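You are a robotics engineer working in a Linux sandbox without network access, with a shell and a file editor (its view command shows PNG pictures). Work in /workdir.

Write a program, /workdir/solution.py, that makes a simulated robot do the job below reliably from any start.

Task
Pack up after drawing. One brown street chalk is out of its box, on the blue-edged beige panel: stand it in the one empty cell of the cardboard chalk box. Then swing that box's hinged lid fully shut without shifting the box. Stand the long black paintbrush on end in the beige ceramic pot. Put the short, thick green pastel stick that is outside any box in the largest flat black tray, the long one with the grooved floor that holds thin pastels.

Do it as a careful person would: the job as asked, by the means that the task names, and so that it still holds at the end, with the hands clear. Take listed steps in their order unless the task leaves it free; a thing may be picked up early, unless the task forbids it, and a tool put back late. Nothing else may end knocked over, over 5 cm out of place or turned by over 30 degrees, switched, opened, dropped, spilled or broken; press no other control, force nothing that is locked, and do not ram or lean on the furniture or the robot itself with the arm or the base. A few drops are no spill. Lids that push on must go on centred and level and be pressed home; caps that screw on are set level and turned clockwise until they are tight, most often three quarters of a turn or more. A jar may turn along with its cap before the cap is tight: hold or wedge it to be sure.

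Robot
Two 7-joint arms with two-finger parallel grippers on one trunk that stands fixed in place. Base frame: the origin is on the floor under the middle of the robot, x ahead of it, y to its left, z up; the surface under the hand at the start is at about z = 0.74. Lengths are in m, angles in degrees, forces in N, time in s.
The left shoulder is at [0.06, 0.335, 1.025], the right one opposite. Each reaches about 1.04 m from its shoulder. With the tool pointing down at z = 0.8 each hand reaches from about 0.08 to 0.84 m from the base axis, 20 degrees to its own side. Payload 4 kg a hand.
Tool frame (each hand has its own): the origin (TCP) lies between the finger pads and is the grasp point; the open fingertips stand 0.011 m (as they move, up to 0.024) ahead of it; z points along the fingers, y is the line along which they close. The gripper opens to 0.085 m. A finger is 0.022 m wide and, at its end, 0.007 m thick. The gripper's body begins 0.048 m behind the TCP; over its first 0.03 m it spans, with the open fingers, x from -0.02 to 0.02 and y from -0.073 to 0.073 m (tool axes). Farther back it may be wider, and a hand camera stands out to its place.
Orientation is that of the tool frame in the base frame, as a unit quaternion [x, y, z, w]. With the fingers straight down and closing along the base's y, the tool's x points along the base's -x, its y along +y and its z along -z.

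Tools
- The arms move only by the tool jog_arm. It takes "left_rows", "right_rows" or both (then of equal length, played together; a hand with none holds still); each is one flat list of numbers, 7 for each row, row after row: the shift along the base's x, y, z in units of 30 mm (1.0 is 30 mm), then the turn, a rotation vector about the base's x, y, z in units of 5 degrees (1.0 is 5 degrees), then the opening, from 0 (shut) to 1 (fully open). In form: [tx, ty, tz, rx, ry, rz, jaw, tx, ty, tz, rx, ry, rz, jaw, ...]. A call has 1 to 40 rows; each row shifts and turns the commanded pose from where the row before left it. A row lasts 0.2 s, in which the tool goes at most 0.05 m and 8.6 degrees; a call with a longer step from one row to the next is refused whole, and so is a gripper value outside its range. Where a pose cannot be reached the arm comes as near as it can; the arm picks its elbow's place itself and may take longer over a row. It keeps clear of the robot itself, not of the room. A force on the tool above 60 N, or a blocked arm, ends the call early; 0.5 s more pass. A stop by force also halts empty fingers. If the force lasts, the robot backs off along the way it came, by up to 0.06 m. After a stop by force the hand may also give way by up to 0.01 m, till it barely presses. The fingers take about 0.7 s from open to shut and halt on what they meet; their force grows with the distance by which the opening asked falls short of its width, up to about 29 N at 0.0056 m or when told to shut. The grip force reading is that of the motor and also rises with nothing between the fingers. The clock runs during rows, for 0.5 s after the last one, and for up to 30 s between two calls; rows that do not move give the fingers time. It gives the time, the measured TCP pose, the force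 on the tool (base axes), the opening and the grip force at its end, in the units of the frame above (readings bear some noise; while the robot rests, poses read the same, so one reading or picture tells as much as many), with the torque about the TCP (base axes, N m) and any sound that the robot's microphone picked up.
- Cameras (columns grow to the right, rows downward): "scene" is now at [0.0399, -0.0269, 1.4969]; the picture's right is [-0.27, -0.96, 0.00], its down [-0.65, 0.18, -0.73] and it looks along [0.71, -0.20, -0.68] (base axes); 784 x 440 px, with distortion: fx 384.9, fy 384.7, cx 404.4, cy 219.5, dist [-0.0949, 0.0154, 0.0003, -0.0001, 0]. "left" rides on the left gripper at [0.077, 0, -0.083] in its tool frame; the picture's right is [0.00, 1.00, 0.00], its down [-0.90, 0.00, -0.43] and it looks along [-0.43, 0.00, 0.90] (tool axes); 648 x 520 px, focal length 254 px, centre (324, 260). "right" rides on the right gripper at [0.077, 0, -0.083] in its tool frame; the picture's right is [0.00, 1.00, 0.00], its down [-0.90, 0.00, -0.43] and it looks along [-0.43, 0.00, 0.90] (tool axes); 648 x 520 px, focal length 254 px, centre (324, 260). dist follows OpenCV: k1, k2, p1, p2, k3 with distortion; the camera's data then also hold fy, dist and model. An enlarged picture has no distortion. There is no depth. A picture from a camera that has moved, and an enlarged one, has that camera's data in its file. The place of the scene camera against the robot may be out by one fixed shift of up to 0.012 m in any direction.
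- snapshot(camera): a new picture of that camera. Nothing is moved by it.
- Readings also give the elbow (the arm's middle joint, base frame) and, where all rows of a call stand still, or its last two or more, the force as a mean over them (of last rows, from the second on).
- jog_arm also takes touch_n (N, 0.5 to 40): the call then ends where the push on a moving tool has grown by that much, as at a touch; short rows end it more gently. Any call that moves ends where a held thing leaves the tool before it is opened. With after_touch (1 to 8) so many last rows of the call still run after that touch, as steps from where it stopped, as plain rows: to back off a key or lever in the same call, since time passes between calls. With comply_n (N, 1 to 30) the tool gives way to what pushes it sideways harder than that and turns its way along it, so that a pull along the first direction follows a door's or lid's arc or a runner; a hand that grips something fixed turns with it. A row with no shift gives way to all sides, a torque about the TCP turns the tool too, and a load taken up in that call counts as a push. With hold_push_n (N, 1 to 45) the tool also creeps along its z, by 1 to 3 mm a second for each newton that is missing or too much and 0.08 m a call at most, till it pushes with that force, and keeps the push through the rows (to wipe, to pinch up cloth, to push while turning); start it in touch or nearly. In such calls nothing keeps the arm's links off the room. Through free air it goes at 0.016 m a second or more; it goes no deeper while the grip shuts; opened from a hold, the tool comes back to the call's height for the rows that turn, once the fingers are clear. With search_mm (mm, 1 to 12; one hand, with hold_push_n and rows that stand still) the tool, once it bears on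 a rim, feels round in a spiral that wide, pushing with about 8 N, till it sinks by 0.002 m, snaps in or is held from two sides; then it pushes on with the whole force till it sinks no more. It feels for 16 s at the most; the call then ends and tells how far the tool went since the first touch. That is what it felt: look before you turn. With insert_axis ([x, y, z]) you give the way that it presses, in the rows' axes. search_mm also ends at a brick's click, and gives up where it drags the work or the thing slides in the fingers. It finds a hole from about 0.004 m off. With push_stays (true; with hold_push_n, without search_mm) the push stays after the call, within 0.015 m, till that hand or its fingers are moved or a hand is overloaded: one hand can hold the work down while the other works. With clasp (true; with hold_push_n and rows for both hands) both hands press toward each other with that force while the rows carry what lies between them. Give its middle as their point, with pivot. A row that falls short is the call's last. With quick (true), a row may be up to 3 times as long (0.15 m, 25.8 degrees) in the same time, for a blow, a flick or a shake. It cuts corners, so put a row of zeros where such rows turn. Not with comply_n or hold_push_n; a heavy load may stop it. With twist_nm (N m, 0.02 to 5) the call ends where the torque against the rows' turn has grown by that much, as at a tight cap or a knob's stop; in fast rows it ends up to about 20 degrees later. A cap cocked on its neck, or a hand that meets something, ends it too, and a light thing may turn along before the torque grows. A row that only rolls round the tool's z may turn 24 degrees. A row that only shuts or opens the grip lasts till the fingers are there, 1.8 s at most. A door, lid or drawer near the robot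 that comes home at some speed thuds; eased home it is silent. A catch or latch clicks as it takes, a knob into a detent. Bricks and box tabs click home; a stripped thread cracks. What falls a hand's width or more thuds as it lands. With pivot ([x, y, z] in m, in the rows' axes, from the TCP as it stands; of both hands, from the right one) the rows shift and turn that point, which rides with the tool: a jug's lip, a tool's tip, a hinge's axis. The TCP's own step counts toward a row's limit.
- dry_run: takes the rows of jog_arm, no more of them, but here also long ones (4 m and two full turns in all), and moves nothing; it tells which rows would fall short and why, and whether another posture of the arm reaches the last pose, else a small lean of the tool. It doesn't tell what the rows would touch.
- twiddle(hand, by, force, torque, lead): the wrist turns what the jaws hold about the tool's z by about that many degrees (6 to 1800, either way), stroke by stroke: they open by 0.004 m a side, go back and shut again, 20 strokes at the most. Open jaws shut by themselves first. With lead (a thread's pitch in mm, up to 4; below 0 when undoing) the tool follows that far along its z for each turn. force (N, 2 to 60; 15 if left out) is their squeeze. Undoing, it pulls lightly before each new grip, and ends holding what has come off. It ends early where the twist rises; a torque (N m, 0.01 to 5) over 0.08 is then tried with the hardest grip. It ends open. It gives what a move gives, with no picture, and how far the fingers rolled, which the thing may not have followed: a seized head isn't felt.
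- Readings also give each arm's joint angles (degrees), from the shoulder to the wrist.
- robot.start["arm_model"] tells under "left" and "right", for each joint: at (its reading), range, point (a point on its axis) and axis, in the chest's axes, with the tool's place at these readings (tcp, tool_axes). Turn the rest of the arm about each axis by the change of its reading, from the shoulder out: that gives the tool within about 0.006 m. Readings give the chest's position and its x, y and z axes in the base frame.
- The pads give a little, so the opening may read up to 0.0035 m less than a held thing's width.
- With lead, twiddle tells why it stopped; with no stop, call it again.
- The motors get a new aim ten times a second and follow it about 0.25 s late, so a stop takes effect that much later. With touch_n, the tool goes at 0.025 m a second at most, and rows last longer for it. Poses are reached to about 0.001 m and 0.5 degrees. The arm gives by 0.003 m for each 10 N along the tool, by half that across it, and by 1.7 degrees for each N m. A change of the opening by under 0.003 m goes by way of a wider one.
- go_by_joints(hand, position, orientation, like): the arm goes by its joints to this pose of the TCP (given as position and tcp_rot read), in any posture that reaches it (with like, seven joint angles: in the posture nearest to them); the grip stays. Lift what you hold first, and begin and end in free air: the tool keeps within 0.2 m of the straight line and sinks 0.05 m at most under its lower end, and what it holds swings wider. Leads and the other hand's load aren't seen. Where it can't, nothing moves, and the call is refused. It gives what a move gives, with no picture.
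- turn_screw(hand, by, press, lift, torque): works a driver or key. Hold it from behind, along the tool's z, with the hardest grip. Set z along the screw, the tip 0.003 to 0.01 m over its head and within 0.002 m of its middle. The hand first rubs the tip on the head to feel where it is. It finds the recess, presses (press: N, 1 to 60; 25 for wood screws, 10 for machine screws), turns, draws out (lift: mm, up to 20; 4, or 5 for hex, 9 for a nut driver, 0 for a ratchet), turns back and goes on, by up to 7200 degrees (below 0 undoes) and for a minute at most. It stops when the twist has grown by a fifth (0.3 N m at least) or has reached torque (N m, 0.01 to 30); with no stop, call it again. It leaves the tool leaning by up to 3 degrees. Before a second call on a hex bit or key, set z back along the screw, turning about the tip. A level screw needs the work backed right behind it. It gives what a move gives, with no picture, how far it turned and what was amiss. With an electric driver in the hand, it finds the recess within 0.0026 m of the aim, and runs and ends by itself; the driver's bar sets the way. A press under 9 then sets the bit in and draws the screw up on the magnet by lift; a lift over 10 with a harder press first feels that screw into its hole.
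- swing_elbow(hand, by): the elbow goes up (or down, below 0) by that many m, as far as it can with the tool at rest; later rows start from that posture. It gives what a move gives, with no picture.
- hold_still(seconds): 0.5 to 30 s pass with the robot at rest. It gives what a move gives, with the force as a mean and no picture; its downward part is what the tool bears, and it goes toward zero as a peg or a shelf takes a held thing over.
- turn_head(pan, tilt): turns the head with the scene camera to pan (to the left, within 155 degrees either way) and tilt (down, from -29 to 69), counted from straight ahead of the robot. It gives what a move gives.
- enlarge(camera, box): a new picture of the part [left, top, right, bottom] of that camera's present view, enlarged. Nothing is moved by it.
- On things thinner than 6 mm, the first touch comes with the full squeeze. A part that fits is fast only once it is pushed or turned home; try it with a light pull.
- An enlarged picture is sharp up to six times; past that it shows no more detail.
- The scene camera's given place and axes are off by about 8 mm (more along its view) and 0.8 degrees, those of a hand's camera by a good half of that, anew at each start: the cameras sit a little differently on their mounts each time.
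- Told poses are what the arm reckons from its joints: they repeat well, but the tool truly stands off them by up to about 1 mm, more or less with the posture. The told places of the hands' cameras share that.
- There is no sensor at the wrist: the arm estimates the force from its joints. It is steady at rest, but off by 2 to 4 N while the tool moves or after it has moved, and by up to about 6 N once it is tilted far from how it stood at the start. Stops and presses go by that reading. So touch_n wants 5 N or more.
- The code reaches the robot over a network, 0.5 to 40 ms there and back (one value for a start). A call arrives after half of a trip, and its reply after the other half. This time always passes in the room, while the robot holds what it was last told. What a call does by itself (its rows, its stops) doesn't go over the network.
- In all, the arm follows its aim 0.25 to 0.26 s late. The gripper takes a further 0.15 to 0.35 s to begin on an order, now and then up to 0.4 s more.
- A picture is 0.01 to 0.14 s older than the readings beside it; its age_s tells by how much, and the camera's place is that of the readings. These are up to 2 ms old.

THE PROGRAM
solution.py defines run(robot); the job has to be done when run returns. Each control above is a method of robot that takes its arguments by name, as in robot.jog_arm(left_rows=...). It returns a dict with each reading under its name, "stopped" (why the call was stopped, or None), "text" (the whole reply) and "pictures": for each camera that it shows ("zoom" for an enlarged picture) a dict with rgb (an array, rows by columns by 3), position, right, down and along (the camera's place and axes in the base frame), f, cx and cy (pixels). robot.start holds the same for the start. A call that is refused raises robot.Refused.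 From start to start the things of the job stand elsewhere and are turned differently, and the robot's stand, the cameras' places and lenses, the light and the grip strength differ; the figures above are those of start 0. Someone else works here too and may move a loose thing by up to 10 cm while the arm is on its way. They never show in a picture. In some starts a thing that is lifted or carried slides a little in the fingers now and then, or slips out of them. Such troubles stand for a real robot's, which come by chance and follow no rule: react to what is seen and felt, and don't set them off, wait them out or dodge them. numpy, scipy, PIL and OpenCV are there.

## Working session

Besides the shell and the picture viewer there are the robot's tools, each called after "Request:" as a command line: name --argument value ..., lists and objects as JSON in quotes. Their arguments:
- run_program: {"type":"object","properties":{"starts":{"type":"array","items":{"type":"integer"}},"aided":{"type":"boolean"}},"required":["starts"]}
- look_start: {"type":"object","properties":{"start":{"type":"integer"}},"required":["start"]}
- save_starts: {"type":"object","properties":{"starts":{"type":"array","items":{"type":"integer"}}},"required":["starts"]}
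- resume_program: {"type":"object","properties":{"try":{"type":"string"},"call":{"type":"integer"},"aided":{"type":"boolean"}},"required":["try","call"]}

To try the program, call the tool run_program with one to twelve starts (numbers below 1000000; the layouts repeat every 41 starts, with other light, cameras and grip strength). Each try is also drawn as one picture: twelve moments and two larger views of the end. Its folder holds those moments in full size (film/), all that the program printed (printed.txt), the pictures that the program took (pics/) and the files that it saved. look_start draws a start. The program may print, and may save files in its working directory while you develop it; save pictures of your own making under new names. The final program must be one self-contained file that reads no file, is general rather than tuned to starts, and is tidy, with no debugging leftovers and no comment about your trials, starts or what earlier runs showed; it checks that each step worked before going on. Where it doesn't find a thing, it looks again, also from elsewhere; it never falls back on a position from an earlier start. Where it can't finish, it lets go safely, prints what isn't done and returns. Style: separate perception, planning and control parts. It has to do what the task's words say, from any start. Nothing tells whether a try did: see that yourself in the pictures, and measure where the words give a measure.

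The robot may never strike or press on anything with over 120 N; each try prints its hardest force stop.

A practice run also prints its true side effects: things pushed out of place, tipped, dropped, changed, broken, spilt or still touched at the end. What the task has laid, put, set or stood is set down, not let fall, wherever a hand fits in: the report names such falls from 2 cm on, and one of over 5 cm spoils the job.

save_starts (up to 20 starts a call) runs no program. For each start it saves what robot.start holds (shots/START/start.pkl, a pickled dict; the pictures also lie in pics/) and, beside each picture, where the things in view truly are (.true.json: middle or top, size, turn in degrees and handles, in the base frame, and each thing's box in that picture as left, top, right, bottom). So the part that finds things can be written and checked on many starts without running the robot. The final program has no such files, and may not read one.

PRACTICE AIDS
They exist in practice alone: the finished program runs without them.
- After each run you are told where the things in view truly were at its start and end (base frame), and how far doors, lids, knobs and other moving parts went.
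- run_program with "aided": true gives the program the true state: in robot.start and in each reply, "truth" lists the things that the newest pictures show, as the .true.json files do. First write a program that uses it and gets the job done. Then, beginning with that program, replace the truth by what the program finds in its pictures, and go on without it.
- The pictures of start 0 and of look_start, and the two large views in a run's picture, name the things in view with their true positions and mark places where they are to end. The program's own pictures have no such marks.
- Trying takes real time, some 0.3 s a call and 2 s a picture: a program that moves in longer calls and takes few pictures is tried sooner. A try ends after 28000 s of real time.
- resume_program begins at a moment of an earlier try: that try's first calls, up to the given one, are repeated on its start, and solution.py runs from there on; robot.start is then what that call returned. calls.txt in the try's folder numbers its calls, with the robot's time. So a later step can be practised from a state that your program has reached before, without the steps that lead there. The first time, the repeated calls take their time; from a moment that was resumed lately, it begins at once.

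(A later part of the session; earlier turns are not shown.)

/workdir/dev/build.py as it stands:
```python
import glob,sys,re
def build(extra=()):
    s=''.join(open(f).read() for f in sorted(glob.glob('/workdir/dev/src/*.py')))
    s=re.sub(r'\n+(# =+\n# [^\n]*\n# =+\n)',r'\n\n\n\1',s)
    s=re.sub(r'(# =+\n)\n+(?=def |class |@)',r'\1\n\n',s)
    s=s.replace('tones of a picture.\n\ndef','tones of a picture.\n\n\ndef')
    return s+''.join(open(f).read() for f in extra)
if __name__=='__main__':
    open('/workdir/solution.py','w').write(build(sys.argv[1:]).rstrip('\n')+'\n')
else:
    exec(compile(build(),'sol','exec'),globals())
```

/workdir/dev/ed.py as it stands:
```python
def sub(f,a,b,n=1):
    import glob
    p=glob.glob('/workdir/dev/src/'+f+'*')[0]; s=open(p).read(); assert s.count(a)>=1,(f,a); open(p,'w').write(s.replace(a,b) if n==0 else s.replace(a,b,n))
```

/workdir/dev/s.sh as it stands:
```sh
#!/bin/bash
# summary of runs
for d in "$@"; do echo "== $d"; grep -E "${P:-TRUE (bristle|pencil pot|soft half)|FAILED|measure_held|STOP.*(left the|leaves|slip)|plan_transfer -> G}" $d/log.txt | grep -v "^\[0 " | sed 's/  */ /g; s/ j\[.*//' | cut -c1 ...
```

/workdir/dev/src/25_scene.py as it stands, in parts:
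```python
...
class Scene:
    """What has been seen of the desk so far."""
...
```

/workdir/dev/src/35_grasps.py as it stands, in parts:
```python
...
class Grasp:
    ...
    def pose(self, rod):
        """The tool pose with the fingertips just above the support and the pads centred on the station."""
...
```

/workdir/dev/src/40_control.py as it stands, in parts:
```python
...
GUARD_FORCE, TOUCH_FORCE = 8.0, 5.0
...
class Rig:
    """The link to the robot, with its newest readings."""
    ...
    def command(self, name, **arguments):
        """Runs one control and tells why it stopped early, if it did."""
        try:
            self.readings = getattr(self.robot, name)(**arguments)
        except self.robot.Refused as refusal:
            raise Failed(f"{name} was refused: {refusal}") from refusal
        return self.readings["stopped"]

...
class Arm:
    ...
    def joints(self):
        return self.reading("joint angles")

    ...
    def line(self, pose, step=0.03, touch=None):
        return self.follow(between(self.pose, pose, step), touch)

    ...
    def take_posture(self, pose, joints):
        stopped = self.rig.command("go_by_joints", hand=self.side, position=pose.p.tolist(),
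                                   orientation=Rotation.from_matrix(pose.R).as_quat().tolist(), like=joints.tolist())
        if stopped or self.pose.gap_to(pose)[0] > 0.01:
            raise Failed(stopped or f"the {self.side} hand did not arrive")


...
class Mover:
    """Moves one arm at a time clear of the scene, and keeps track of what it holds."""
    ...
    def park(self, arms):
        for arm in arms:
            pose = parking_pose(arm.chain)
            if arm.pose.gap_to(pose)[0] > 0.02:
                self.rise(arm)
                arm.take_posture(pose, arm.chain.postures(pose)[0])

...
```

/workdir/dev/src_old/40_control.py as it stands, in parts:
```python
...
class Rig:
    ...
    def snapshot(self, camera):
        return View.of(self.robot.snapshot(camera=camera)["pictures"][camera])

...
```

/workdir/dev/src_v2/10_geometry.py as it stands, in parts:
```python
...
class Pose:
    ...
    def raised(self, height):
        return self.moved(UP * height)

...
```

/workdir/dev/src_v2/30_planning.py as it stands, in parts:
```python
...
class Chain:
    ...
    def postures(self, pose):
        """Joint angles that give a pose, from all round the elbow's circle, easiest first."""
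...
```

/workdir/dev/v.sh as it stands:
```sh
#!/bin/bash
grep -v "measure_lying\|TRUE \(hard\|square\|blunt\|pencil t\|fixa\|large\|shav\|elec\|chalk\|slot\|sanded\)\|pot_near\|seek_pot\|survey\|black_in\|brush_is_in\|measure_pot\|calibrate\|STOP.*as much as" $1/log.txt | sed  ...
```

```bash
cd /workdir/runs; ../dev/v.sh 040_start202 | sed -n '5,36p'; echo; ../dev/v.sh 041_start37 | sed -n '5,36p'
```

```text
[252 c0 p0] TRUE soft half stick [0.508, -0.101, 0.747] 28.0 0 
[254 c9 p11] seek_rod -> Rod([ 0.7165 -0.1493 0.746 ] h-118.1 t0.0) cpu8
[272 c14 p11] TRUE sanding paddle [0.659, -0.037, 0.743] -132.0 0 
[272 c14 p11] TRUE water bowl [0.799, -0.155, 0.771] -135.0 0 
[272 c14 p11] TRUE eraser [0.873, -0.046, 0.746] -65.0 0 
[272 c14 p12] fit_camera_to_fingers -> (V, 0.887) 
[282 c20 p14] plan_transfer -> None 
[282 c20 p14] plan_transfer -> Grasp(0,80,False,0.075)
[294 c26 p15] look_at_rod -> Rod([ 0.7165 -0.1493 0.746 ] h-118.1 t0.0) cpu4
[300 c29 p16] look_at_rod -> Rod([ 0.7165 -0.1493 0.746 ] h-118.1 t0.0) cpu3
[306 c30 p16] guarded True miss [ 0.8 0.7 12.9] at [ 0.6837 -0.2116 0.7785] w 0.0245
[306 c30 p16] straddle -> False 
[308 c34 p17] look_at_rod -> Rod([ 0.7165 -0.1493 0.746 ] h-118.1 t0.0) cpu4
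[314 c35 p17] guarded True miss [ 0.8 1.1 12.9] at [ 0.6837 -0.2112 0.7785] w 0.0245
[314 c35 p17] straddle -> False 
[317 c39 p18] look_at_rod -> Rod([ 0.7165 -0.1493 0.746 ] h-118.1 t0.0) cpu4
[317 c39 p18] plan_transfer -> None 
[317 c39 p18] plan_rake -> Rake([ 0.7031 -0.1889 0.7665] h-28 d50 to152) 
[339 c44 p18] guarded False miss [ 0.1 -0.2 0.8] at [ 0.7032 -0.1891 0.7673] w 0.0
[342 c45 p18] guarded False miss [0.2 1.5 0.1] at [ 0.6602 -0.1645 0.7674] w 0.0
[345 c47 p18] rake -> None 
[352 c50 p18] TRUE bristle brush [0.711, -0.135, 0.746] -155.0 0 
[352 c53 p22] seek_rod -> Rod([ 0.7102 -0.1337 0.746 ] h-153.7 t0.0) cpu6
[352 c53 p22] plan_transfer -> Grasp(180,70,False,0.025)
[375 c58 p23] look_at_rod -> Rod([ 0.7091 -0.1359 0.746 ] h-155.0 t0.0) 
[379 c61 p24] look_at_rod -> Rod([ 0.7115 -0.1347 0.746 ] h-155.0 t0.0) 
[382 c62 p24] guarded False miss [ 0.3 0.4 -0.1] at [ 0.6847 -0.147 0.7662] w 0.0381
[383 c64 p25] straddle -> True 
[388 c66 p25] pick_up -> None 
[399 c70 p25] TRUE bristle brush [1.002, -0.126, 0.966] 6.0 85 tool[-19.9 -0.2 29.3] dip25.0 w0.0122
[399 c70 p26] measure_held_brush -> Held([-0.0204 0.0004 0.0302] pitch21.3 yaw-0.9) 
[399 c71 p26] TRUE bristle brush [1.002, -0.126, 0.966] 5.0 85 tool[-19.9 -0.2 29.3] dip25.0 w0.0122

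[288 c14 p11] TRUE sanding paddle [0.659, -0.037, 0.743] -132.0 0 
[288 c14 p11] TRUE water bowl [0.799, -0.155, 0.771] -135.0 0 
[288 c14 p11] TRUE eraser [0.873, -0.046, 0.746] -65.0 0 
[288 c14 p12] fit_camera_to_fingers -> (V, 0.887) 
[298 c20 p14] plan_transfer -> None 
[298 c20 p14] plan_transfer -> None 
[298 c20 p14] plan_transfer -> None 
[298 c20 p14] plan_rake -> None 
[298 c20 p14] plan_rake -> Rake([ 0.7953 -0.0413 0.7673] h-61 d60 to149) 
[319 c26 p14] guarded False miss [0.3 0. 1.8] at [ 0.7956 -0.0413 0.7691] w 0.0
[322 c27 p14] guarded False miss [-1.3 -0.5 -0.7] at [ 0.7439 -0.0112 0.7684] w 0.0
[325 c29 p14] rake -> None 
[330 c32 p14] TRUE bristle brush [0.717, -0.115, 0.745] -129.0 108 
[330 c35 p18] seek_rod -> Rod([ 0.7258 -0.1173 0.746 ] h-128.7 t0.0) cpu6
[330 c35 p18] plan_transfer -> None 
[330 c35 p18] plan_transfer -> Grasp(180,90,True,0.075)
[349 c40 p19] look_at_rod -> Rod([ 0.7191 -0.1161 0.746 ] h-131.9 t0.0) 
[352 c43 p20] look_at_rod -> Rod([ 0.7191 -0.1161 0.746 ] h-131.9 t0.0) cpu3
[358 c44 p20] guarded False miss [-0.4 -0.8 0.2] at [ 0.6686 -0.1727 0.7642] w 0.0252
[359 c46 p21] straddle -> True 
[363 c48 p21] pick_up -> None 
[369 c50 p21] guarded False miss [-0.1 -0.6 0.4] at [ 0.4494 -0.0949 0.7724] w 0.0069
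[371 c51 p21] guarded True miss [-0.2 0.2 8.1] at [ 0.4493 -0.0941 0.7641] w 0.0069
[371 c51 p21] lower -> None 
[374 c53 p21] set_down -> Rod([ 0.5206 -0.1202 0.7458] h160.0 t0.3) 
[375 c55 p21] TRUE bristle brush [0.52, -0.12, 0.745] 162.0 108 
[375 c55 p22] look_at_rod -> Rod([ 0.5206 -0.1202 0.746 ] h160.0 t0.0) cpu4
[375 c55 p22] plan_transfer -> Grasp(180,70,False,0.025)
[398 c61 p23] look_at_rod -> Rod([ 0.5196 -0.1202 0.746 ] h160.0 t0.0) 
[402 c64 p24] look_at_rod -> Rod([ 0.5208 -0.1201 0.746 ] h160.0 t0.0) 
[405 c65 p24] guarded False miss [-1.3 0.7 -0.8] at [ 0.4914 -0.1092 0.7655] w 0.0379
[406 c67 p25] straddle -> True 
```

```bash
cd /workdir/runs; cat 039_start201/printed.txt | head; sed -n '/c112 p38. *stand_brush/,/c150/p' 039_start201/log.txt | grep -v "measure_lying\|TRUE\|pot_near" | sed 's/  */ /g' | cut -c1-170; sed -n '124,134p' 039_start201/calls.txt; cd ../dev; python3 build.py spy.py
```

```text
stand the brush in the pot: the brush is no longer where it was seen
stand the brush in the pot: go_by_joints was refused: it found no way there; nothing moved
robot time 431.6 calls 205 pictures 70
[245 c112 p38] stand_brush FAILED the brush is no longer where it was seen
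[263 c115 p39] survey -> None 
[263 c116 p40] black_in_pot -> 0.002 
[263 c116 p40] brush_is_in_pot -> False 
[263 c118 p42] seek_pot -> [ 0.997 -0.128 0.835] 
[263 c121 p45] seek_rod -> Rod([ 0.6173 -0.1353 0.746 ] h-132.5 t0.0) cpu7
[280 c127 p47] measure_pot -> None 
[280 c127 p47] plan_transfer -> None 
[280 c127 p47] plan_transfer -> Grasp(0,80,True,0.000) j[ 29. 46. 23. 38. -11. 106. -146.] goal[ 0.5199 -0.0564 0.7656] 
[298 c133 p48] look_at_rod -> Rod([ 0.6173 -0.1375 0.746 ] h-134.4 t0.0) 
[301 c136 p49] look_at_rod -> Rod([ 0.6174 -0.1374 0.746 ] h-134.4 t0.0) 
[304 c137 p49] guarded False miss [0.1 0.3 0. ] at [ 0.62 -0.1345 0.7656] w 0.038
[305 c139 p50] straddle -> True 
[310 c141 p50] pick_up -> None 
[314 c143 p50] guarded False miss [0.2 0.4 0. ] at [ 0.5201 -0.056 0.7736] w 0.0116
[316 c144 p50] STOP stopped in row 7 (right hand): the force on the tool changed by as much as was asked; the commanded pose now l
[316 c144 p50] guarded True miss [0.7 0.3 8.2] at [ 0.5206 -0.0561 0.7658] w 0.0116
[316 c144 p50] lower -> None 
[319 c146 p50] set_down -> Rod([ 0.52 -0.0603 0.7457] h-89.0 t0.1) 
[320 c148 p51] look_at_rod -> Rod([ 0.5212 -0.0591 0.746 ] h-89.0 t0.0) 
[320 c148 p51] plan_transfer -> Grasp(180,70,False,0.025) j[ 30. 25. 22. 78. 150. -77. 87.] goal[ 0.9881 -0.1297 0.9961] 
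[342 c154 p52] look_at_rod -> Rod([ 0.5213 -0.0579 0.746 ] h-89.0 t0.0) 
[346 c157 p53] look_at_rod -> Rod([ 0.5213 -0.0578 0.746 ] h-89.7 t0.0) 
[349 c158 p53] guarded False miss [ 0.9 -0.6 -0.4] at [ 0.5224 -0.0883 0.7659] w 0.0384
[350 c160 p54] straddle -> True 
[354 c162 p54] pick_up -> None 
[369 c166 p55] measure_held_brush -> Held([-0.0212 0.0003 0.0302] pitch21.4 yaw-0.7) 
[369 c167 p56] brush_at_pot -> True 
[375 c169 p56] guarded False miss [ 0.2 -1.5 -1.5] at [ 1.0049 -0.1276 0.8935] w 0.0124
[378 c170 p56] STOP stopped in row 10 (right hand): the force on the tool changed by as much as was asked; the commanded pose now 
[378 c170 p56] guarded True miss [ 1.4 -0.4 7.1] at [ 1.0061 -0.1265 0.8861] w 0.0124
[378 c170 p56] lower -> None 
[381 c172 p56] stand_brush -> None cpu22
[383 c175 p57] black_in_pot -> 0.143 
[383 c175 p57] brush_is_in_pot -> True 
[383 c177 p59] seek_rod -> Rod([0.4511 0.0852 0.747 ] h108.0 t0.0) 
[383 c179 p61] find_tray_spot -> TraySpot(middle=array([ 0.803, -0.425, 0.752]), room=np.float64(0.022825424421026655), groove_heading=np.float64(131.24864347083957)) 
[383 c180 p62] find_tray_spot -> TraySpot(middle=array([ 0.822, -0.548, 0.752]), room=np.float64(0.02102379604162864), groove_heading=np.float64(136.59354392404018)) 
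[383 c181 p63] find_tray_spot -> TraySpot(middle=array([ 0.529, -0.353, 0.752]), room=np.float64(0.0078102496759066544), groove_heading=np.float64(121.44713293406727)) 
[383 c182 p64] find_tray_spot -> TraySpot(middle=array([ 0.801, -0.424, 0.752]), room=np.float64(0.023600847442411893), groove_heading=np.float64(135.07613278662743)) 
[383 c183 p65] find_tray_spot -> TraySpot(middle=array([ 0.802, -0.425, 0.752]), room=np.float64(0.023600847442411893), groove_heading=np.float64(135.43265308741874)) 
[383 c183 p65] seek_tray_spot -> TraySpot(middle=array([ 0.802, -0.425, 0.752]), room=np.float64(0.023600847442411893), groove_heading=np.float64(135.43265308741874)) 
[383 c183 p65] plan_transfer -> Grasp(0,70,True,0.000) j[ 40. 31. 7. 68. -23. 77. 78.] goal[ 0.7978 -0.4293 0.7783] 
[403 c188 p66] look_at_rod -> Rod([0.4534 0.0848 0.747 ] h106.0 t0.0) 
[405 c191 p67] look_at_rod -> Rod([0.4541 0.085 0.747 ] h106.0 t0.0) 
[408 c192 p67] guarded False miss [ 0.2 -0.6 -0.1] at [0.4559 0.0786 0.7662] w 0.04
[409 c194 p68] straddle -> True 
[412 c196 p68] pick_up -> None 
[420 c198 p68] guarded False miss [-0.9 -0.4 -0.6] at [ 0.7969 -0.4297 0.7857] w 0.014
[422 c199 p68] STOP stopped in row 9 (right hand): the force on the tool changed by as much as was asked; the commanded pose now l
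[422 c199 p68] guarded True miss [ 0.7 -0.4 8.9] at [ 0.7985 -0.4297 0.7792] w 0.014
[422 c199 p68] lower -> None 
[426 c201 p68] set_down -> Rod([ 0.8023 -0.4246 0.7583] h45.4 t0.1) 
[426 c201 p68] put_stick -> None cpu6
[432 c204 p69] survey -> None 
[432 c205 p70] stick_is_in_tray -> True 
[432 c205 p70] END {'pot': array([ 0.998, -0.132, 0.835]), 'bowl': array([ 0.794, -0.154, 0.8 ]), 'sharpener': array([ 0.6022, -0.2993, 0.862 ]), 'tray_spot': TraySpot(mi
124 279.3 s jog_arm
125 280.3 s hold_still
126 280.3 s enlarge
127 280.4 s enlarge
128 284.6 s jog_arm
129 286.8 s jog_arm
130 294.9 s go_by_joints
131 296.7 s jog_arm
132 297.7 s hold_still
133 297.7 s snapshot
134 300.1 s jog_arm
```

Request:
run_program --starts '[212,213,214,215,216,217,218,219,220,221,222,223]' --aided true

```text
start 212: the program ran to its end; ended at 347 s after 166 calls; force stops 0; side effects: none; picture: runs/042_start212/film.png
truly, at the start (base frame, m): street chalk middle [0.969, 0.212, 0.761], turned -135.0 degrees; empty cell of the chalk box top [0.641, 0.178, 0.743], turned -135.0 degrees; chalk box lid middle [0.7, 0.078, 0.875], turned to 101.0 degrees (shut 0.0, open 112.0); bristle brush middle [0.679, -0.099, 0.746], turned -132.0 degrees; pencil pot middle [0.984, -0.246, 0.788], turned 40.0 degrees; soft half stick middle [0.56, -0.192, 0.747], turned -67.0 degrees; slotted pastel tray top [0.938, -0.541, 0.752], turned -135.0 degrees; electric pencil sharpener middle [0.601, -0.297, 0.801], turned -135.0 degrees; shavings tray middle [0.592, -0.288, 0.765], turned -135.0 degrees; street chalk middle [0.639, 0.056, 0.778], turned -149.0 degrees; sanding paddle middle [0.659, -0.037, 0.743], turned -132.0 degrees; street chalk middle [0.619, 0.076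, 0.778], turned -149.0 degrees; soft half stick middle [0.686, -0.233, 0.747], turned -135.0 degrees; street chalk middle [0.599, 0.096, 0.778], turned -149.0 degrees; street chalk middle [0.579, 0.116, 0.778], turned -149.0 degrees
truly, at the end (base frame, m): street chalk middle [0.641, 0.177, 0.778], turned -81.0 degrees; chalk box lid middle [0.649, 0.129, 0.816], turned to -0.0 degrees (shut 0.0, open 112.0); bristle brush middle [1.013, -0.243, 0.854], turned 5.0 degrees; pencil pot middle [0.984, -0.246, 0.788], turned 40.0 degrees; soft half stick middle [0.821, -0.425, 0.759], turned -14.0 degrees; slotted pastel tray top [0.938, -0.541, 0.752], turned -135.0 degrees
truly, parts that move: chalk box lid turns from 0 (shut) to 112 (open) degrees: 101 at the start, -0 to 101.1 on the way, -0 at the end; fixative spray trigger turns from 0 (shut) to 20 (open) degrees: -0 at the start, -0 to -0 on the way, -0 at the end
robot time 346.2 calls 166 pictures 55

start 213: the program ran to its end; ended at 342 s after 168 calls; force stops 0; side effects: none; picture: runs/042_start213/film.png
truly, at the start (base frame, m): street chalk middle [0.969, 0.212, 0.761], turned -135.0 degrees; empty cell of the chalk box top [0.641, 0.178, 0.743], turned -135.0 degrees; chalk box lid middle [0.7, 0.078, 0.875], turned to 101.0 degrees (shut 0.0, open 112.0); bristle brush middle [0.679, -0.099, 0.746], turned -132.0 degrees; pencil pot middle [0.96, -0.222, 0.788], turned 17.0 degrees; soft half stick middle [0.532, 0.026, 0.747], turned -136.0 degrees; street chalk middle [0.6, 0.137, 0.778], turned -149.0 degrees; street chalk middle [0.579, 0.116, 0.778], turned -149.0 degrees; street chalk middle [0.621, 0.157, 0.778], turned -149.0 degrees; street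 chalk middle [0.62, 0.117, 0.778], turned -149.0 degrees; street chalk middle [0.599, 0.096, 0.778], turned -149.0 degrees; street chalk middle [0.662, 0.199, 0.778], turned -149.0 degrees; street chalk middle [0.641, 0.137, 0.778], turned -149.0 degrees; street chalk middle [0.661, 0.158, 0.778], turned -149.0 degrees; street chalk middle [0.682, 0.179, 0.778], turned -149.0 degrees; street chalk middle [0.64, 0.097, 0.779], turned -149.0 degrees
truly, at the end (base frame, m): street chalk middle [0.642, 0.177, 0.778], turned -83.0 degrees; chalk box lid middle [0.649, 0.129, 0.816], turned to -0.0 degrees (shut 0.0, open 112.0); bristle brush middle [0.988, -0.218, 0.854], turned 2.0 degrees; pencil pot middle [0.96, -0.222, 0.788], turned 17.0 degrees; soft half stick middle [0.821, -0.427, 0.759], turned -150.0 degrees; slotted pastel tray top [0.938, -0.541, 0.752], turned -135.0 degrees
truly, parts that move: chalk box lid turns from 0 (shut) to 112 (open) degrees: 101 at the start, -0 to 101 on the way, -0 at the end; fixative spray trigger turns from 0 (shut) to 20 (open) degrees: -0 at the start, -0 to -0 on the way, -0 at the end
robot time 341.1 calls 168 pictures 56

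start 214: the program ran to its end; ended at 365 s after 182 calls; force stops 0; side effects: none; picture: runs/042_start214/film.png
truly, at the start (base frame, m): street chalk middle [0.969, 0.212, 0.761], turned -135.0 degrees; chalk box lid middle [0.7, 0.078, 0.875], turned to 101.0 degrees (shut 0.0, open 112.0); bristle brush middle [0.679, -0.099, 0.746], turned -132.0 degrees; pencil pot middle [0.955, -0.288, 0.788], turned -174.0 degrees; soft half stick middle [0.552, 0.036, 0.747], turned 156.0 degrees; electric pencil sharpener middle [0.601, -0.297, 0.801], turned -135.0 degrees; shavings tray middle [0.592, -0.288, 0.765], turned -135.0 degrees; street chalk middle [0.579, 0.116, 0.778], turned -149.0 degrees; soft half stick middle [0.686, -0.233, 0.747], turned -135.0 degrees
truly, at the end (base frame, m): street chalk middle [0.64, 0.177, 0.778], turned -81.0 degrees; chalk box lid middle [0.648, 0.129, 0.816], turned to -0.0 degrees (shut 0.0, open 112.0); bristle brush middle [0.983, -0.283, 0.854], turned 26.0 degrees; pencil pot middle [0.955, -0.288, 0.788], turned -174.0 degrees; soft half stick middle [0.824, -0.43, 0.759], turned 104.0 degrees; slotted pastel tray top [0.938, -0.541, 0.752], turned -135.0 degrees
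truly, parts that move: chalk box lid turns from 0 (shut) to 112 (open) degrees: 101 at the start, -0 to 101 on the way, -0 at the end; fixative spray trigger turns from 0 (shut) to 20 (open) degrees: -0 at the start, -0 to -0 on the way, -0 at the end
robot time 364.3 calls 182 pictures 59

start 215: the program ran to its end; ended at 427 s after 211 calls; force stops 0; side effects: none; picture: runs/042_start215/film.png
truly, at the start (base frame, m): street chalk middle [0.969, 0.212, 0.761], turned -135.0 degrees; empty cell of the chalk box top [0.641, 0.178, 0.743], turned -135.0 degrees; chalk box lid middle [0.7, 0.078, 0.875], turned to 101.0 degrees (shut 0.0, open 112.0); bristle brush middle [0.679, -0.099, 0.746], turned -132.0 degrees; pencil pot middle [0.979, -0.137, 0.788], turned -174.0 degrees; soft half stick middle [0.52, -0.073, 0.747], turned -129.0 degrees; slotted pastel tray top [0.938, -0.541, 0.752], turned -135.0 degrees; street chalk middle [0.579, 0.116, 0.778], turned -149.0 degrees; electric pencil sharpener middle [0.601, -0.297, 0.801], turned -135.0 degrees; street chalk middle [0.6, 0.137, 0.778], turned -149.0 degrees; street chalk middle [0.599, 0.096, 0.778], turned -149.0 degrees; street chalk middle [0.621, 0.157, 0.778], turned -149.0 degrees; street chalk middle [0.62, 0.117, 0.778], turned -149.0 degrees; street chalk middle [0.619, 0.076, 0.778], turned -149.0 degrees; street chalk middle [0.641, 0.137, 0.778], turned -149.0 degrees; street chalk middle [0.64, 0.097, 0.779], turned -149.0 degrees
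truly, at the end (base frame, m): street chalk middle [0.641, 0.178, 0.778], turned -76.0 degrees; chalk box lid middle [0.649, 0.129, 0.816], turned to -0.0 degrees (shut 0.0, open 112.0); bristle brush middle [1.006, -0.13, 0.854], turned 13.0 degrees; pencil pot middle [0.979, -0.137, 0.788], turned -174.0 degrees; soft half stick middle [0.822, -0.427, 0.759], turned -150.0 degrees; slotted pastel tray top [0.938, -0.541, 0.752], turned -135.0 degrees
truly, parts that move: chalk box lid turns from 0 (shut) to 112 (open) degrees: 101 at the start, -0 to 101 on the way, -0 at the end; fixative spray trigger turns from 0 (shut) to 20 (open) degrees: -0 at the start, -0 to -0 on the way, -0 at the end
stand the brush in the pot: the brush is no longer where it was seen
robot time 425.8 calls 211 pictures 71

start 216: the program ran to its end; ended at 325 s after 160 calls; force stops 0; side effects: none; picture: runs/042_start216/film.png
truly, at the start (base frame, m): street chalk middle [0.969, 0.212, 0.761], turned -135.0 degrees; empty cell of the chalk box top [0.641, 0.178, 0.743], turned -135.0 degrees; chalk box lid middle [0.7, 0.078, 0.875], turned to 101.0 degrees (shut 0.0, open 112.0); bristle brush middle [0.532, -0.072, 0.746], turned 133.0 degrees; pencil pot middle [0.958, -0.289, 0.788], turned 5.0 degrees; soft half stick middle [0.52, 0.045, 0.747], turned 142.0 degrees; slotted pastel tray top [0.938, -0.541, 0.752], turned -135.0 degrees; street chalk middle [0.579, 0.116, 0.778], turned -149.0 degrees; street chalk middle [0.6, 0.137, 0.778], turned -149.0 degrees; street chalk middle [0.599, 0.096, 0.778], turned -149.0 degrees; street chalk middle [0.621, 0.157, 0.778], turned -149.0 degrees; street chalk middle [0.62, 0.117, 0.778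], turned -149.0 degrees; street chalk middle [0.619, 0.076, 0.778], turned -149.0 degrees; street chalk middle [0.641, 0.137, 0.778], turned -149.0 degrees; street chalk middle [0.64, 0.097, 0.779], turned -149.0 degrees; street chalk middle [0.661, 0.158, 0.778], turned -149.0 degrees
truly, at the end (base frame, m): street chalk middle [0.641, 0.18, 0.778], turned -87.0 degrees; chalk box lid middle [0.649, 0.129, 0.816], turned to -0.0 degrees (shut 0.0, open 112.0); bristle brush middle [0.987, -0.289, 0.854], turned -1.0 degrees; pencil pot middle [0.958, -0.289, 0.788], turned 5.0 degrees; soft half stick middle [0.82, -0.429, 0.759], turned 104.0 degrees; slotted pastel tray top [0.938, -0.541, 0.752], turned -135.0 degrees
truly, parts that move: chalk box lid turns from 0 (shut) to 112 (open) degrees: 101 at the start, -0 to 101 on the way, -0 at the end; fixative spray trigger turns from 0 (shut) to 20 (open) degrees: -0 at the start, -0 to -0 on the way, -0 at the end
robot time 323.9 calls 160 pictures 54

start 217: the program ran to its end; ended at 383 s after 185 calls; force stops 0; side effects: none; picture: runs/042_start217/film.png
truly, at the start (base frame, m): street chalk middle [0.969, 0.212, 0.761], turned -135.0 degrees; empty cell of the chalk box top [0.641, 0.178, 0.743], turned -135.0 degrees; chalk box lid middle [0.7, 0.078, 0.875], turned to 101.0 degrees (shut 0.0, open 112.0); bristle brush middle [0.702, -0.095, 0.746], turned 38.0 degrees; pencil pot middle [0.965, -0.262, 0.788], turned -116.0 degrees; soft half stick middle [0.518, 0.013, 0.747], turned 130.0 degrees; electric pencil sharpener middle [0.601, -0.297, 0.801], turned -135.0 degrees; shavings tray middle [0.592, -0.288, 0.765], turned -135.0 degrees
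truly, at the end (base frame, m): street chalk middle [0.641, 0.179, 0.778], turned -84.0 degrees; chalk box lid middle [0.649, 0.129, 0.816], turned to -0.0 degrees (shut 0.0, open 112.0); bristle brush middle [0.994, -0.26, 0.854], turned 7.0 degrees; pencil pot middle [0.965, -0.262, 0.788], turned -116.0 degrees; soft half stick middle [0.822, -0.427, 0.759], turned 31.0 degrees; slotted pastel tray top [0.938, -0.541, 0.752], turned -136.0 degrees
truly, parts that move: chalk box lid turns from 0 (shut) to 112 (open) degrees: 101 at the start, -0 to 101 on the way, -0 at the end; fixative spray trigger turns from 0 (shut) to 20 (open) degrees: -0 at the start, -0 to -0 on the way, -0 at the end
robot time 382.2 calls 185 pictures 60

start 218: the program ran to its end; ended at 357 s after 167 calls; force stops 0; side effects: none; picture: runs/042_start218/film.png
truly, at the start (base frame, m): street chalk middle [0.969, 0.142, 0.761], turned -135.0 degrees; empty cell of the chalk box top [0.641, 0.107, 0.743], turned -135.0 degrees; chalk box lid middle [0.7, 0.008, 0.875], turned to 101.0 degrees (shut 0.0, open 112.0); bristle brush middle [0.679, -0.17, 0.746], turned -132.0 degrees; pencil pot middle [0.934, -0.306, 0.788], turned -85.0 degrees; soft half stick middle [0.414, -0.134, 0.747], turned -151.0 degrees; electric pencil sharpener middle [0.601, -0.368, 0.801], turned -135.0 degrees; shavings tray middle [0.592, -0.358, 0.765], turned -135.0 degrees; soft half stick middle [0.686, -0.304, 0.747], turned -135.0 degrees; sanding paddle middle [0.659, -0.107, 0.743], turned -132.0 degrees; street chalk middle [0.639, -0.015, 0.778], turned -149.0 degrees
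truly, at the end (base frame, m): street chalk middle [0.641, 0.107, 0.778], turned -83.0 degrees; empty cell of the chalk box top [0.642, 0.107, 0.743], turned -135.0 degrees; chalk box lid middle [0.649, 0.058, 0.816], turned to -0.0 degrees (shut 0.0, open 112.0); bristle brush middle [0.962, -0.304, 0.854], turned 7.0 degrees; pencil pot middle [0.934, -0.306, 0.788], turned -85.0 degrees; soft half stick middle [0.824, -0.498, 0.759], turned -14.0 degrees; slotted pastel tray top [0.938, -0.611, 0.752], turned -136.0 degrees
truly, parts that move: chalk box lid turns from 0 (shut) to 112 (open) degrees: 101 at the start, -0 to 101 on the way, -0 at the end; fixative spray trigger turns from 0 (shut) to 20 (open) degrees: -0 at the start, -0 to -0 on the way, -0 at the end
robot time 356.4 calls 167 pictures 56

start 219: the program ran to its end; ended at 316 s after 157 calls; force stops 0; side effects: none; picture: runs/042_start219/film.png
truly, at the start (base frame, m): street chalk middle [0.969, 0.142, 0.761], turned -135.0 degrees; empty cell of the chalk box top [0.641, 0.107, 0.743], turned -135.0 degrees; chalk box lid middle [0.7, 0.008, 0.875], turned to 101.0 degrees (shut 0.0, open 112.0); bristle brush middle [0.679, -0.17, 0.746], turned -132.0 degrees; pencil pot middle [0.997, -0.298, 0.788], turned 36.0 degrees; soft half stick middle [0.429, -0.027, 0.747], turned -64.0 degrees; electric pencil sharpener middle [0.601, -0.368, 0.801], turned -135.0 degrees; shavings tray middle [0.592, -0.358, 0.765], turned -135.0 degrees; soft half stick middle [0.686, -0.304, 0.747], turned -135.0 degrees; sanding paddle middle [0.659, -0.107, 0.743], turned -132.0 degrees
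truly, at the end (base frame, m): street chalk middle [0.641, 0.108, 0.778], turned -82.0 degrees; empty cell of the chalk box top [0.641, 0.107, 0.743], turned -135.0 degrees; chalk box lid middle [0.649, 0.058, 0.816], turned to -0.0 degrees (shut 0.0, open 112.0); bristle brush middle [1.026, -0.298, 0.853], turned 1.0 degrees; pencil pot middle [0.997, -0.298, 0.788], turned 36.0 degrees; soft half stick middle [0.821, -0.499, 0.759], turned -164.0 degrees; slotted pastel tray top [0.938, -0.611, 0.752], turned -135.0 degrees
truly, parts that move: chalk box lid turns from 0 (shut) to 112 (open) degrees: 101 at the start, -0 to 101.1 on the way, -0 at the end; fixative spray trigger turns from 0 (shut) to 20 (open) degrees: -0 at the start, -0 to -0 on the way, -0 at the end
robot time 314.8 calls 157 pictures 54

start 220: the program ran to its end; ended at 515 s after 258 calls; force stops 0; side effects: none; picture: runs/042_start220/film.png
truly, at the start (base frame, m): street chalk middle [0.969, 0.212, 0.761], turned -135.0 degrees; empty cell of the chalk box top [0.641, 0.178, 0.743], turned -135.0 degrees; chalk box lid middle [0.7, 0.078, 0.875], turned to 101.0 degrees (shut 0.0, open 112.0); bristle brush middle [0.682, -0.125, 0.746], turned 41.0 degrees; pencil pot middle [0.952, -0.235, 0.788], turned 111.0 degrees; soft half stick middle [0.397, 0.079, 0.747], turned -108.0 degrees; electric pencil sharpener middle [0.601, -0.297, 0.801], turned -135.0 degrees; shavings tray middle [0.592, -0.288, 0.765], turned -135.0 degrees; soft half stick middle [0.686, -0.233, 0.747], turned -135.0 degrees; sanding paddle middle [0.659, -0.037, 0.743], turned -132.0 degrees
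truly, at the end (base frame, m): street chalk middle [0.641, 0.178, 0.778], turned -83.0 degrees; chalk box lid middle [0.649, 0.129, 0.816], turned to -0.0 degrees (shut 0.0, open 112.0); bristle brush middle [0.981, -0.231, 0.853], turned 13.0 degrees; pencil pot middle [0.952, -0.235, 0.788], turned 111.0 degrees; soft half stick middle [0.82, -0.427, 0.759], turned 105.0 degrees; slotted pastel tray top [0.938, -0.541, 0.752], turned -135.0 degrees
truly, parts that move: chalk box lid turns from 0 (shut) to 112 (open) degrees: 101 at the start, -0 to 101 on the way, -0 at the end; fixative spray trigger turns from 0 (shut) to 20 (open) degrees: -0 at the start, -0 to -0 on the way, -0 at the end
stand the brush in the pot: the load met something on its way down
stand the brush in the pot: stopped in row 7 (right hand): the held thing left the tool; the commanded pose is now the measured one
robot time 514.1 calls 258 pictures 85

start 221: the program ran to its end; ended at 329 s after 161 calls; force stops 0; side effects: none; picture: runs/042_start221/film.png
truly, at the start (base frame, m): street chalk middle [0.969, 0.212, 0.761], turned -135.0 degrees; empty cell of the chalk box top [0.641, 0.178, 0.743], turned -135.0 degrees; chalk box lid middle [0.7, 0.078, 0.875], turned to 101.0 degrees (shut 0.0, open 112.0); bristle brush middle [0.679, -0.099, 0.746], turned -132.0 degrees; pencil pot middle [0.974, -0.2, 0.788], turned 179.0 degrees; soft half stick middle [0.523, 0.038, 0.747], turned -55.0 degrees; slotted pastel tray top [0.938, -0.541, 0.752], turned -135.0 degrees; street chalk middle [0.579, 0.116, 0.778], turned -149.0 degrees; electric pencil sharpener middle [0.601, -0.297, 0.801], turned -135.0 degrees; street chalk middle [0.6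, 0.137, 0.778], turned -149.0 degrees; street chalk middle [0.621, 0.157, 0.778], turned -149.0 degrees; street chalk middle [0.599, 0.096, 0.778], turned -149.0 degrees; street chalk middle [0.62, 0.117, 0.778], turned -149.0 degrees; street chalk middle [0.641, 0.137, 0.778], turned -149.0 degrees; street chalk middle [0.619, 0.076, 0.778], turned -149.0 degrees; street chalk middle [0.662, 0.199, 0.778], turned -149.0 degrees
truly, at the end (base frame, m): street chalk middle [0.64, 0.178, 0.778], turned -83.0 degrees; chalk box lid middle [0.649, 0.129, 0.816], turned to -0.0 degrees (shut 0.0, open 112.0); bristle brush middle [1.002, -0.195, 0.853], turned 14.0 degrees; pencil pot middle [0.974, -0.2, 0.788], turned 179.0 degrees; soft half stick middle [0.822, -0.426, 0.759], turned -75.0 degrees; slotted pastel tray top [0.938, -0.541, 0.752], turned -135.0 degrees
truly, parts that move: chalk box lid turns from 0 (shut) to 112 (open) degrees: 101 at the start, -0 to 101 on the way, -0 at the end; fixative spray trigger turns from 0 (shut) to 20 (open) degrees: -0 at the start, -0 to -0 on the way, -0 at the end
robot time 328.1 calls 161 pictures 55

start 222: the program ran to its end; ended at 341 s after 169 calls; force stops 0; side effects: none; picture: runs/042_start222/film.png
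truly, at the start (base frame, m): street chalk middle [0.969, 0.212, 0.761], turned -135.0 degrees; empty cell of the chalk box top [0.641, 0.178, 0.743], turned -135.0 degrees; chalk box lid middle [0.7, 0.078, 0.875], turned to 101.0 degrees (shut 0.0, open 112.0); bristle brush middle [0.679, -0.099, 0.746], turned -132.0 degrees; pencil pot middle [0.951, -0.193, 0.788], turned -66.0 degrees; soft half stick middle [0.41, 0.001, 0.747], turned 140.0 degrees; slotted pastel tray top [0.938, -0.541, 0.752], turned -135.0 degrees; electric pencil sharpener middle [0.601, -0.297, 0.801], turned -135.0 degrees; shavings tray middle [0.592, -0.288, 0.765], turned -135.0 degrees; street chalk middle [0.639, 0.056, 0.778], turned -149.0 degrees; street chalk middle [0.619, 0.076, 0.778], turned -149.0 degrees; street chalk middle [0.599, 0.096, 0.778], turned -149.0 degrees; sanding paddle middle [0.659, -0.037, 0.743], turned -132.0 degrees; street chalk middle [0.579, 0.116, 0.778], turned -149.0 degrees
truly, at the end (base frame, m): street chalk middle [0.641, 0.179, 0.778], turned -70.0 degrees; chalk box lid middle [0.649, 0.129, 0.816], turned to -0.0 degrees (shut 0.0, open 112.0); bristle brush middle [0.979, -0.185, 0.853], turned 16.0 degrees; pencil pot middle [0.951, -0.193, 0.788], turned -66.0 degrees; soft half stick middle [0.82, -0.427, 0.759], turned 30.0 degrees; slotted pastel tray top [0.938, -0.541, 0.752], turned -135.0 degrees
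truly, parts that move: chalk box lid turns from 0 (shut) to 112 (open) degrees: 101 at the start, -0 to 101.1 on the way, -0 at the end; fixative spray trigger turns from 0 (shut) to 20 (open) degrees: -0 at the start, -0 to -0 on the way, -0 at the end
robot time 339.9 calls 169 pictures 59

start 223: the program ran to its end; ended at 335 s after 160 calls; force stops 0; side effects: none; picture: runs/042_start223/film.png
truly, at the start (base frame, m): street chalk middle [0.969, 0.212, 0.761], turned -135.0 degrees; empty cell of the chalk box top [0.641, 0.178, 0.743], turned -135.0 degrees; chalk box lid middle [0.7, 0.078, 0.875], turned to 101.0 degrees (shut 0.0, open 112.0); bristle brush middle [0.555, -0.128, 0.746], turned 138.0 degrees; pencil pot middle [0.974, -0.171, 0.788], turned 31.0 degrees; soft half stick middle [0.512, 0.183, 0.747], turned -41.0 degrees; slotted pastel tray top [0.938, -0.541, 0.752], turned -135.0 degrees; electric pencil sharpener middle [0.601, -0.297, 0.801], turned -135.0 degrees; street chalk middle [0.579, 0.116, 0.778], turned -149.0 degrees; street chalk middle [0.6, 0.137, 0.778], turned -149.0 degrees; street chalk middle [0.599, 0.096, 0.778], turned -149.0 degrees; shavings tray middle [0.592, -0.288, 0.765], turned -135.0 degrees; street chalk middle [0.621, 0.157, 0.778], turned -149.0 degrees; street chalk middle [0.62, 0.117, 0.778], turned -149.0 degrees; street chalk middle [0.641, 0.137, 0.778], turned -149.0 degrees; street chalk middle [0.619, 0.076, 0.778], turned -149.0 degrees
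truly, at the end (base frame, m): street chalk middle [0.641, 0.178, 0.778], turned -82.0 degrees; chalk box lid middle [0.649, 0.129, 0.816], turned to -0.0 degrees (shut 0.0, open 112.0); bristle brush middle [1.003, -0.166, 0.854], turned 7.0 degrees; pencil pot middle [0.974, -0.171, 0.788], turned 31.0 degrees; soft half stick middle [0.823, -0.429, 0.759], turned -15.0 degrees; slotted pastel tray top [0.938, -0.541, 0.752], turned -135.0 degrees
truly, parts that move: chalk box lid turns from 0 (shut) to 112 (open) degrees: 101 at the start, -0 to 101 on the way, -0 at the end; fixative spray trigger turns from 0 (shut) to 20 (open) degrees: -0 at the start, -0 to -0 on the way, -0 at the end
robot time 334.2 calls 160 pictures 55
```

```bash
cd /workdir/runs; ../dev/v.sh 042_start220 | sed -n '/lid_is_shut -> True/,/brush_is_in_pot -> True/p' | sed -n '14,62p'; sed -n '/lid_is_shut -> True/,$p' 042_start215/log.txt | grep -E "TRUE bristle|plan_|FAILED" | sed 's/  */ /g; s/ j\[.*//' | cut -c1-140; grep -n "go_by" 039_start201/calls.txt | tr '\n' ';'; grep -n -i "refus" 039_start201/calls.txt
```

```text
[264 c122 p39] guarded True miss [-0.8 0.2 8.6] at [ 0.5854 -0.1465 0.7646] w 0.0085
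[264 c122 p39] lower -> None 
[267 c124 p39] set_down -> Rod([ 0.5502 -0.1201 0.7457] h143.6 t0.0) 
[268 c126 p39] TRUE bristle brush [0.551, -0.121, 0.746] 144.0 0 tool[43.5 -0.1 58.3] dip89.8 w0.0208
[268 c126 p40] look_at_rod -> Rod([ 0.5502 -0.1201 0.746 ] h143.6 t0.0) cpu3
[268 c126 p40] plan_transfer -> Grasp(180,70,False,0.025)
[285 c132 p41] look_at_rod -> Rod([ 0.5514 -0.1212 0.746 ] h144.2 t0.0) 
[288 c135 p42] look_at_rod -> Rod([ 0.5515 -0.1223 0.746 ] h144.2 t0.0) 
[292 c136 p42] guarded False miss [ 0.1 0.6 -0.5] at [ 0.5273 -0.1042 0.7658] w 0.038
[292 c138 p43] straddle -> True 
[297 c140 p43] pick_up -> None 
[305 c143 p43] TRUE bristle brush [0.963, -0.235, 0.969] 6.0 85 tool[-17.1 0.2 28.1] dip25.4 w0.0125
[305 c143 p44] measure_held_brush -> Held([-0.0209 0.0001 0.0306] pitch22.6 yaw-0.2) 
[305 c144 p45] brush_at_pot -> True 
[308 c146 p45] guarded True miss [-12.7 -1.9 83.9] at [ 0.9483 -0.2359 0.9792] w 0.0125
[313 c148 p45] guarded True miss [-3.3 -0.9 25.3] at [ 0.9577 -0.2349 0.9206] w 0.0125
[314 c149 p45] lower FAILED the load met something on its way down
[314 c149 p45] stand_brush FAILED the load met something on its way down
[329 c153 p45] guarded False miss [-0.5 0.2 -0.5] at [ 0.527 -0.1038 0.7741] w 0.0125
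[331 c154 p45] guarded True miss [-0.8 0.2 8.2] at [ 0.5267 -0.1038 0.7668] w 0.0125
[331 c154 p45] lower -> None 
[334 c156 p45] set_down -> Rod([ 0.5519 -0.1216 0.7449] h144.2 t2.8) 
[342 c159 p45] TRUE bristle brush [0.548, -0.118, 0.746] 144.0 0 
[342 c165 p52] seek_rod -> Rod([ 0.5472 -0.1179 0.746 ] h143.8 t0.0) cpu6
[358 c171 p54] plan_transfer -> Grasp(180,70,False,0.025)
[374 c177 p55] look_at_rod -> Rod([ 0.5461 -0.1179 0.746 ] h144.4 t0.0) 
[377 c180 p56] look_at_rod -> Rod([ 0.5473 -0.1189 0.746 ] h144.4 t0.0) 
[380 c181 p56] guarded False miss [ 0.4 -0.4 -0.4] at [ 0.5234 -0.1019 0.7659] w 0.0385
[381 c183 p57] straddle -> True 
[386 c185 p57] pick_up -> None 
[389 c186 p57] STOP stopped in row 7 (right hand): the held thing left the tool; the commanded pose is now the measured one
[389 c186 p57] stand_brush FAILED stopped in row 7 (right hand): the held thing left the tool; the commanded pose is now the measured one
[397 c190 p57] TRUE bristle brush [0.543, -0.114, 0.746] 143.0 18 
[397 c195 p63] seek_rod -> Rod([ 0.5423 -0.1128 0.746 ] h141.9 t0.0) cpu5
[412 c201 p65] plan_transfer -> Grasp(180,70,False,0.025)
[427 c207 p66] look_at_rod -> Rod([ 0.5424 -0.1139 0.746 ] h142.5 t0.0) 
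[431 c210 p67] look_at_rod -> Rod([ 0.5425 -0.1149 0.746 ] h142.5 t0.0) 
[434 c211 p67] guarded False miss [-0.4 0.9 -0.3] at [ 0.5184 -0.0959 0.766 ] w 0.038
[435 c213 p68] straddle -> True 
[439 c215 p68] pick_up -> None 
[448 c218 p68] TRUE bristle brush [0.962, -0.232, 0.964] 12.0 85 tool[-21.9 0.1 29.6] dip25.4 w0.0125
[448 c218 p69] measure_held_brush -> Held([-0.0216 0. 0.0304] pitch21.5 yaw-0.1) 
[448 c219 p70] brush_at_pot -> True 
[454 c221 p70] guarded False miss [-0.1 0.5 -1.1] at [ 0.9608 -0.2325 0.8944] w 0.0125
[457 c222 p70] guarded True miss [ 0.5 -0.1 7.1] at [ 0.9614 -0.2331 0.8866] w 0.0125
[457 c222 p70] lower -> None 
[460 c224 p70] stand_brush -> None cpu15
[467 c227 p70] TRUE bristle brush [0.981, -0.231, 0.853] 13.0 81 
[467 c230 p74] seek_rod -> Rod([0.3967 0.0832 0.747 ] h74.0 t0.0) 
[233 c108 p36] plan_transfer -> Grasp(180,76,False,0.017)
[252 c117 p37] TRUE bristle brush [0.632, -0.142, 0.746] -132.0 0 tool[51.4 8.6 43.6] dip75.7 w0.0381
[252 c117 p38] look_at_rod FAILED the brush is no longer where it was seen
[252 c117 p38] stand_brush FAILED the brush is no longer where it was seen
[285 c132 p47] plan_transfer -> None 
[285 c132 p47] plan_transfer -> Grasp(0,80,False,0.000)
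[319 c153 p50] TRUE bristle brush [0.462, -0.024, 0.746] -112.0 0 tool[12.6 -0.4 58.2] dip80.2 w0.0237
[319 c153 p51] plan_transfer -> Grasp(180,70,False,0.017)
[365 c171 p54] TRUE bristle brush [0.987, -0.134, 0.965] 14.0 85 tool[-12.9 -1.6 26.4] dip25.0 w0.0126
[385 c180 p56] TRUE bristle brush [1.006, -0.13, 0.854] 13.0 82 
[385 c189 p66] plan_transfer -> Grasp(0,70,True,0.000)
1:1 8.3 s go_by_joints;2:2 16.3 s go_by_joints;10:10 24.4 s go_by_joints;15:15 39.7 s go_by_joints;21:21 62.6 s go_by_joints;42:42 103.5 s go_by_joints;76:76 156.5 s go_by_joints;80:80 168.4 s go_by_joints;87:87 200.6 s go_by_joints;94:94 211.8 s go_by_joints;99:99 223.2 s go_by_joints;106:106 238.9 s go_by_joints;114:114 262.9 s go_by_joints;123:123 277.9 s go_by_joints;130:130 294.9 s go_by_joints;151:151 339.4 s go_by_joints;184:184 400.1 s go_by_joints;202:202 431.6 s go_by_joints;
```

```bash
cd /workdir/dev; python3 - <<'E'
from ed import sub
sub('40','''    def take_posture(self, pose, joints):
        stopped = self.rig.command("go_by_joints", hand=self.side, position=pose.p.tolist(),
                                   orientation=Rotation.from_matrix(pose.R).as_quat().tolist(), like=joints.tolist())
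''','''    def take_posture(self, pose, joints):
        """Goes to a pose by the joints; if the arm finds no way into this posture, into the nearest easy one."""
        go = partial(self.rig.command, "go_by_joints", hand=self.side, position=pose.p.tolist(),
                     orientation=Rotation.from_matrix(pose.R).as_quat().tolist())
        try:
            stopped = go(like=joints.tolist())
        except Failed:
            nearest = min(self.chain.postures(pose), key=lambda other: np.linalg.norm(other - self.joints))
            stopped = go(like=nearest.tolist())
''')
sub('40','''        for _ in range(2):
            if not arm.line(goal.raised(0.008), 0.005, TOUCH_FORCE):''','''        for _ in range(3):
            if not arm.line(goal.raised(0.008), 0.005, GUARD_FORCE):''')
E
cat > exp_park.py <<'E'

def run(robot):
    rs=[robot.snapshot(camera=c) for c in('scene','left','right')]
    rig=Rig(robot); m=Mover(rig,Scene()); a=rig.arms[1]; print(a.joints,a.pose.p)
    c=rig.command
    def cmd(n,**k):
        if n=='go_by_joints': print(np.round(k['like']))
        return c(n,**k)
    rig.command=cmd
    m.park(rig.arms); print(a.joints,a.pose.p,rig.readings['right_elbow'])
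E
python3 build.py exp_park.py
```

```text
(no output)
```

Request:
resume_program --try "039_start201" --call 172

```text
start 201: the program ran to its end; ended at 391 s after 5 calls; force stops 0; side effects: none; picture: runs/043_start201/film.png
truly, at the start (base frame, m): street chalk middle [0.969, 0.212, 0.761], turned -135.0 degrees; empty cell of the chalk box top [0.641, 0.178, 0.743], turned -135.0 degrees; chalk box lid middle [0.7, 0.078, 0.875], turned to 101.0 degrees (shut 0.0, open 112.0); bristle brush middle [0.679, -0.099, 0.746], turned -132.0 degrees; pencil pot middle [0.998, -0.129, 0.788], turned 56.0 degrees; soft half stick middle [0.455, 0.085, 0.747], turned -76.0 degrees; slotted pastel tray top [0.938, -0.541, 0.752], turned -135.0 degrees; street chalk middle [0.579, 0.116, 0.778], turned -149.0 degrees; street chalk middle [0.6, 0.137, 0.778], turned -149.0 degrees; street chalk middle [0.599, 0.096, 0.778], turned -149.0 degrees; street chalk middle [0.621, 0.157, 0.778], turned -149.0 degrees; street chalk middle [0.62, 0.117, 0.778], turned -149.0 degrees; street chalk middle [0.619, 0.076, 0.778], turned -149.0 degrees; street chalk middle [0.641, 0.137, 0.778], turned -149.0 degrees; street chalk middle [0.64, 0.097, 0.779], turned -149.0 degrees; street chalk middle [0.661, 0.158, 0.778], turned -149.0 degrees
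truly, at the end (base frame, m): chalk box lid middle [0.649, 0.129, 0.816], turned to -0.0 degrees (shut 0.0, open 112.0); bristle brush middle [1.025, -0.12, 0.853], turned 20.0 degrees; pencil pot middle [0.998, -0.129, 0.788], turned 56.0 degrees; soft half stick middle [0.455, 0.085, 0.747], turned -76.0 degrees; slotted pastel tray top [0.938, -0.541, 0.752], turned -135.0 degrees
truly, parts that move: chalk box lid turns from 0 (shut) to 112 (open) degrees: 101 at the start, -0 to 101.1 on the way, -0 at the end; fixative spray trigger turns from 0 (shut) to 20 (open) degrees: -0 at the start, -0 to -0 on the way, -0 at the end
[ 30.5  64.4  42.6  67.   53.6 -23.6 -85.5] [ 0.9356 -0.142   0.9219]
[-14. -12.   7.  98.   1.  94.   1.]
[-12.4 -12.1   8.1  97.8   1.7  94.2   0.3] [ 0.2693 -0.4195  1.1502] [-0.0271, -0.316, 1.4361]
```

```bash
cd /workdir/dev; python3 build.py spy.py
```

```text
(no output)
```

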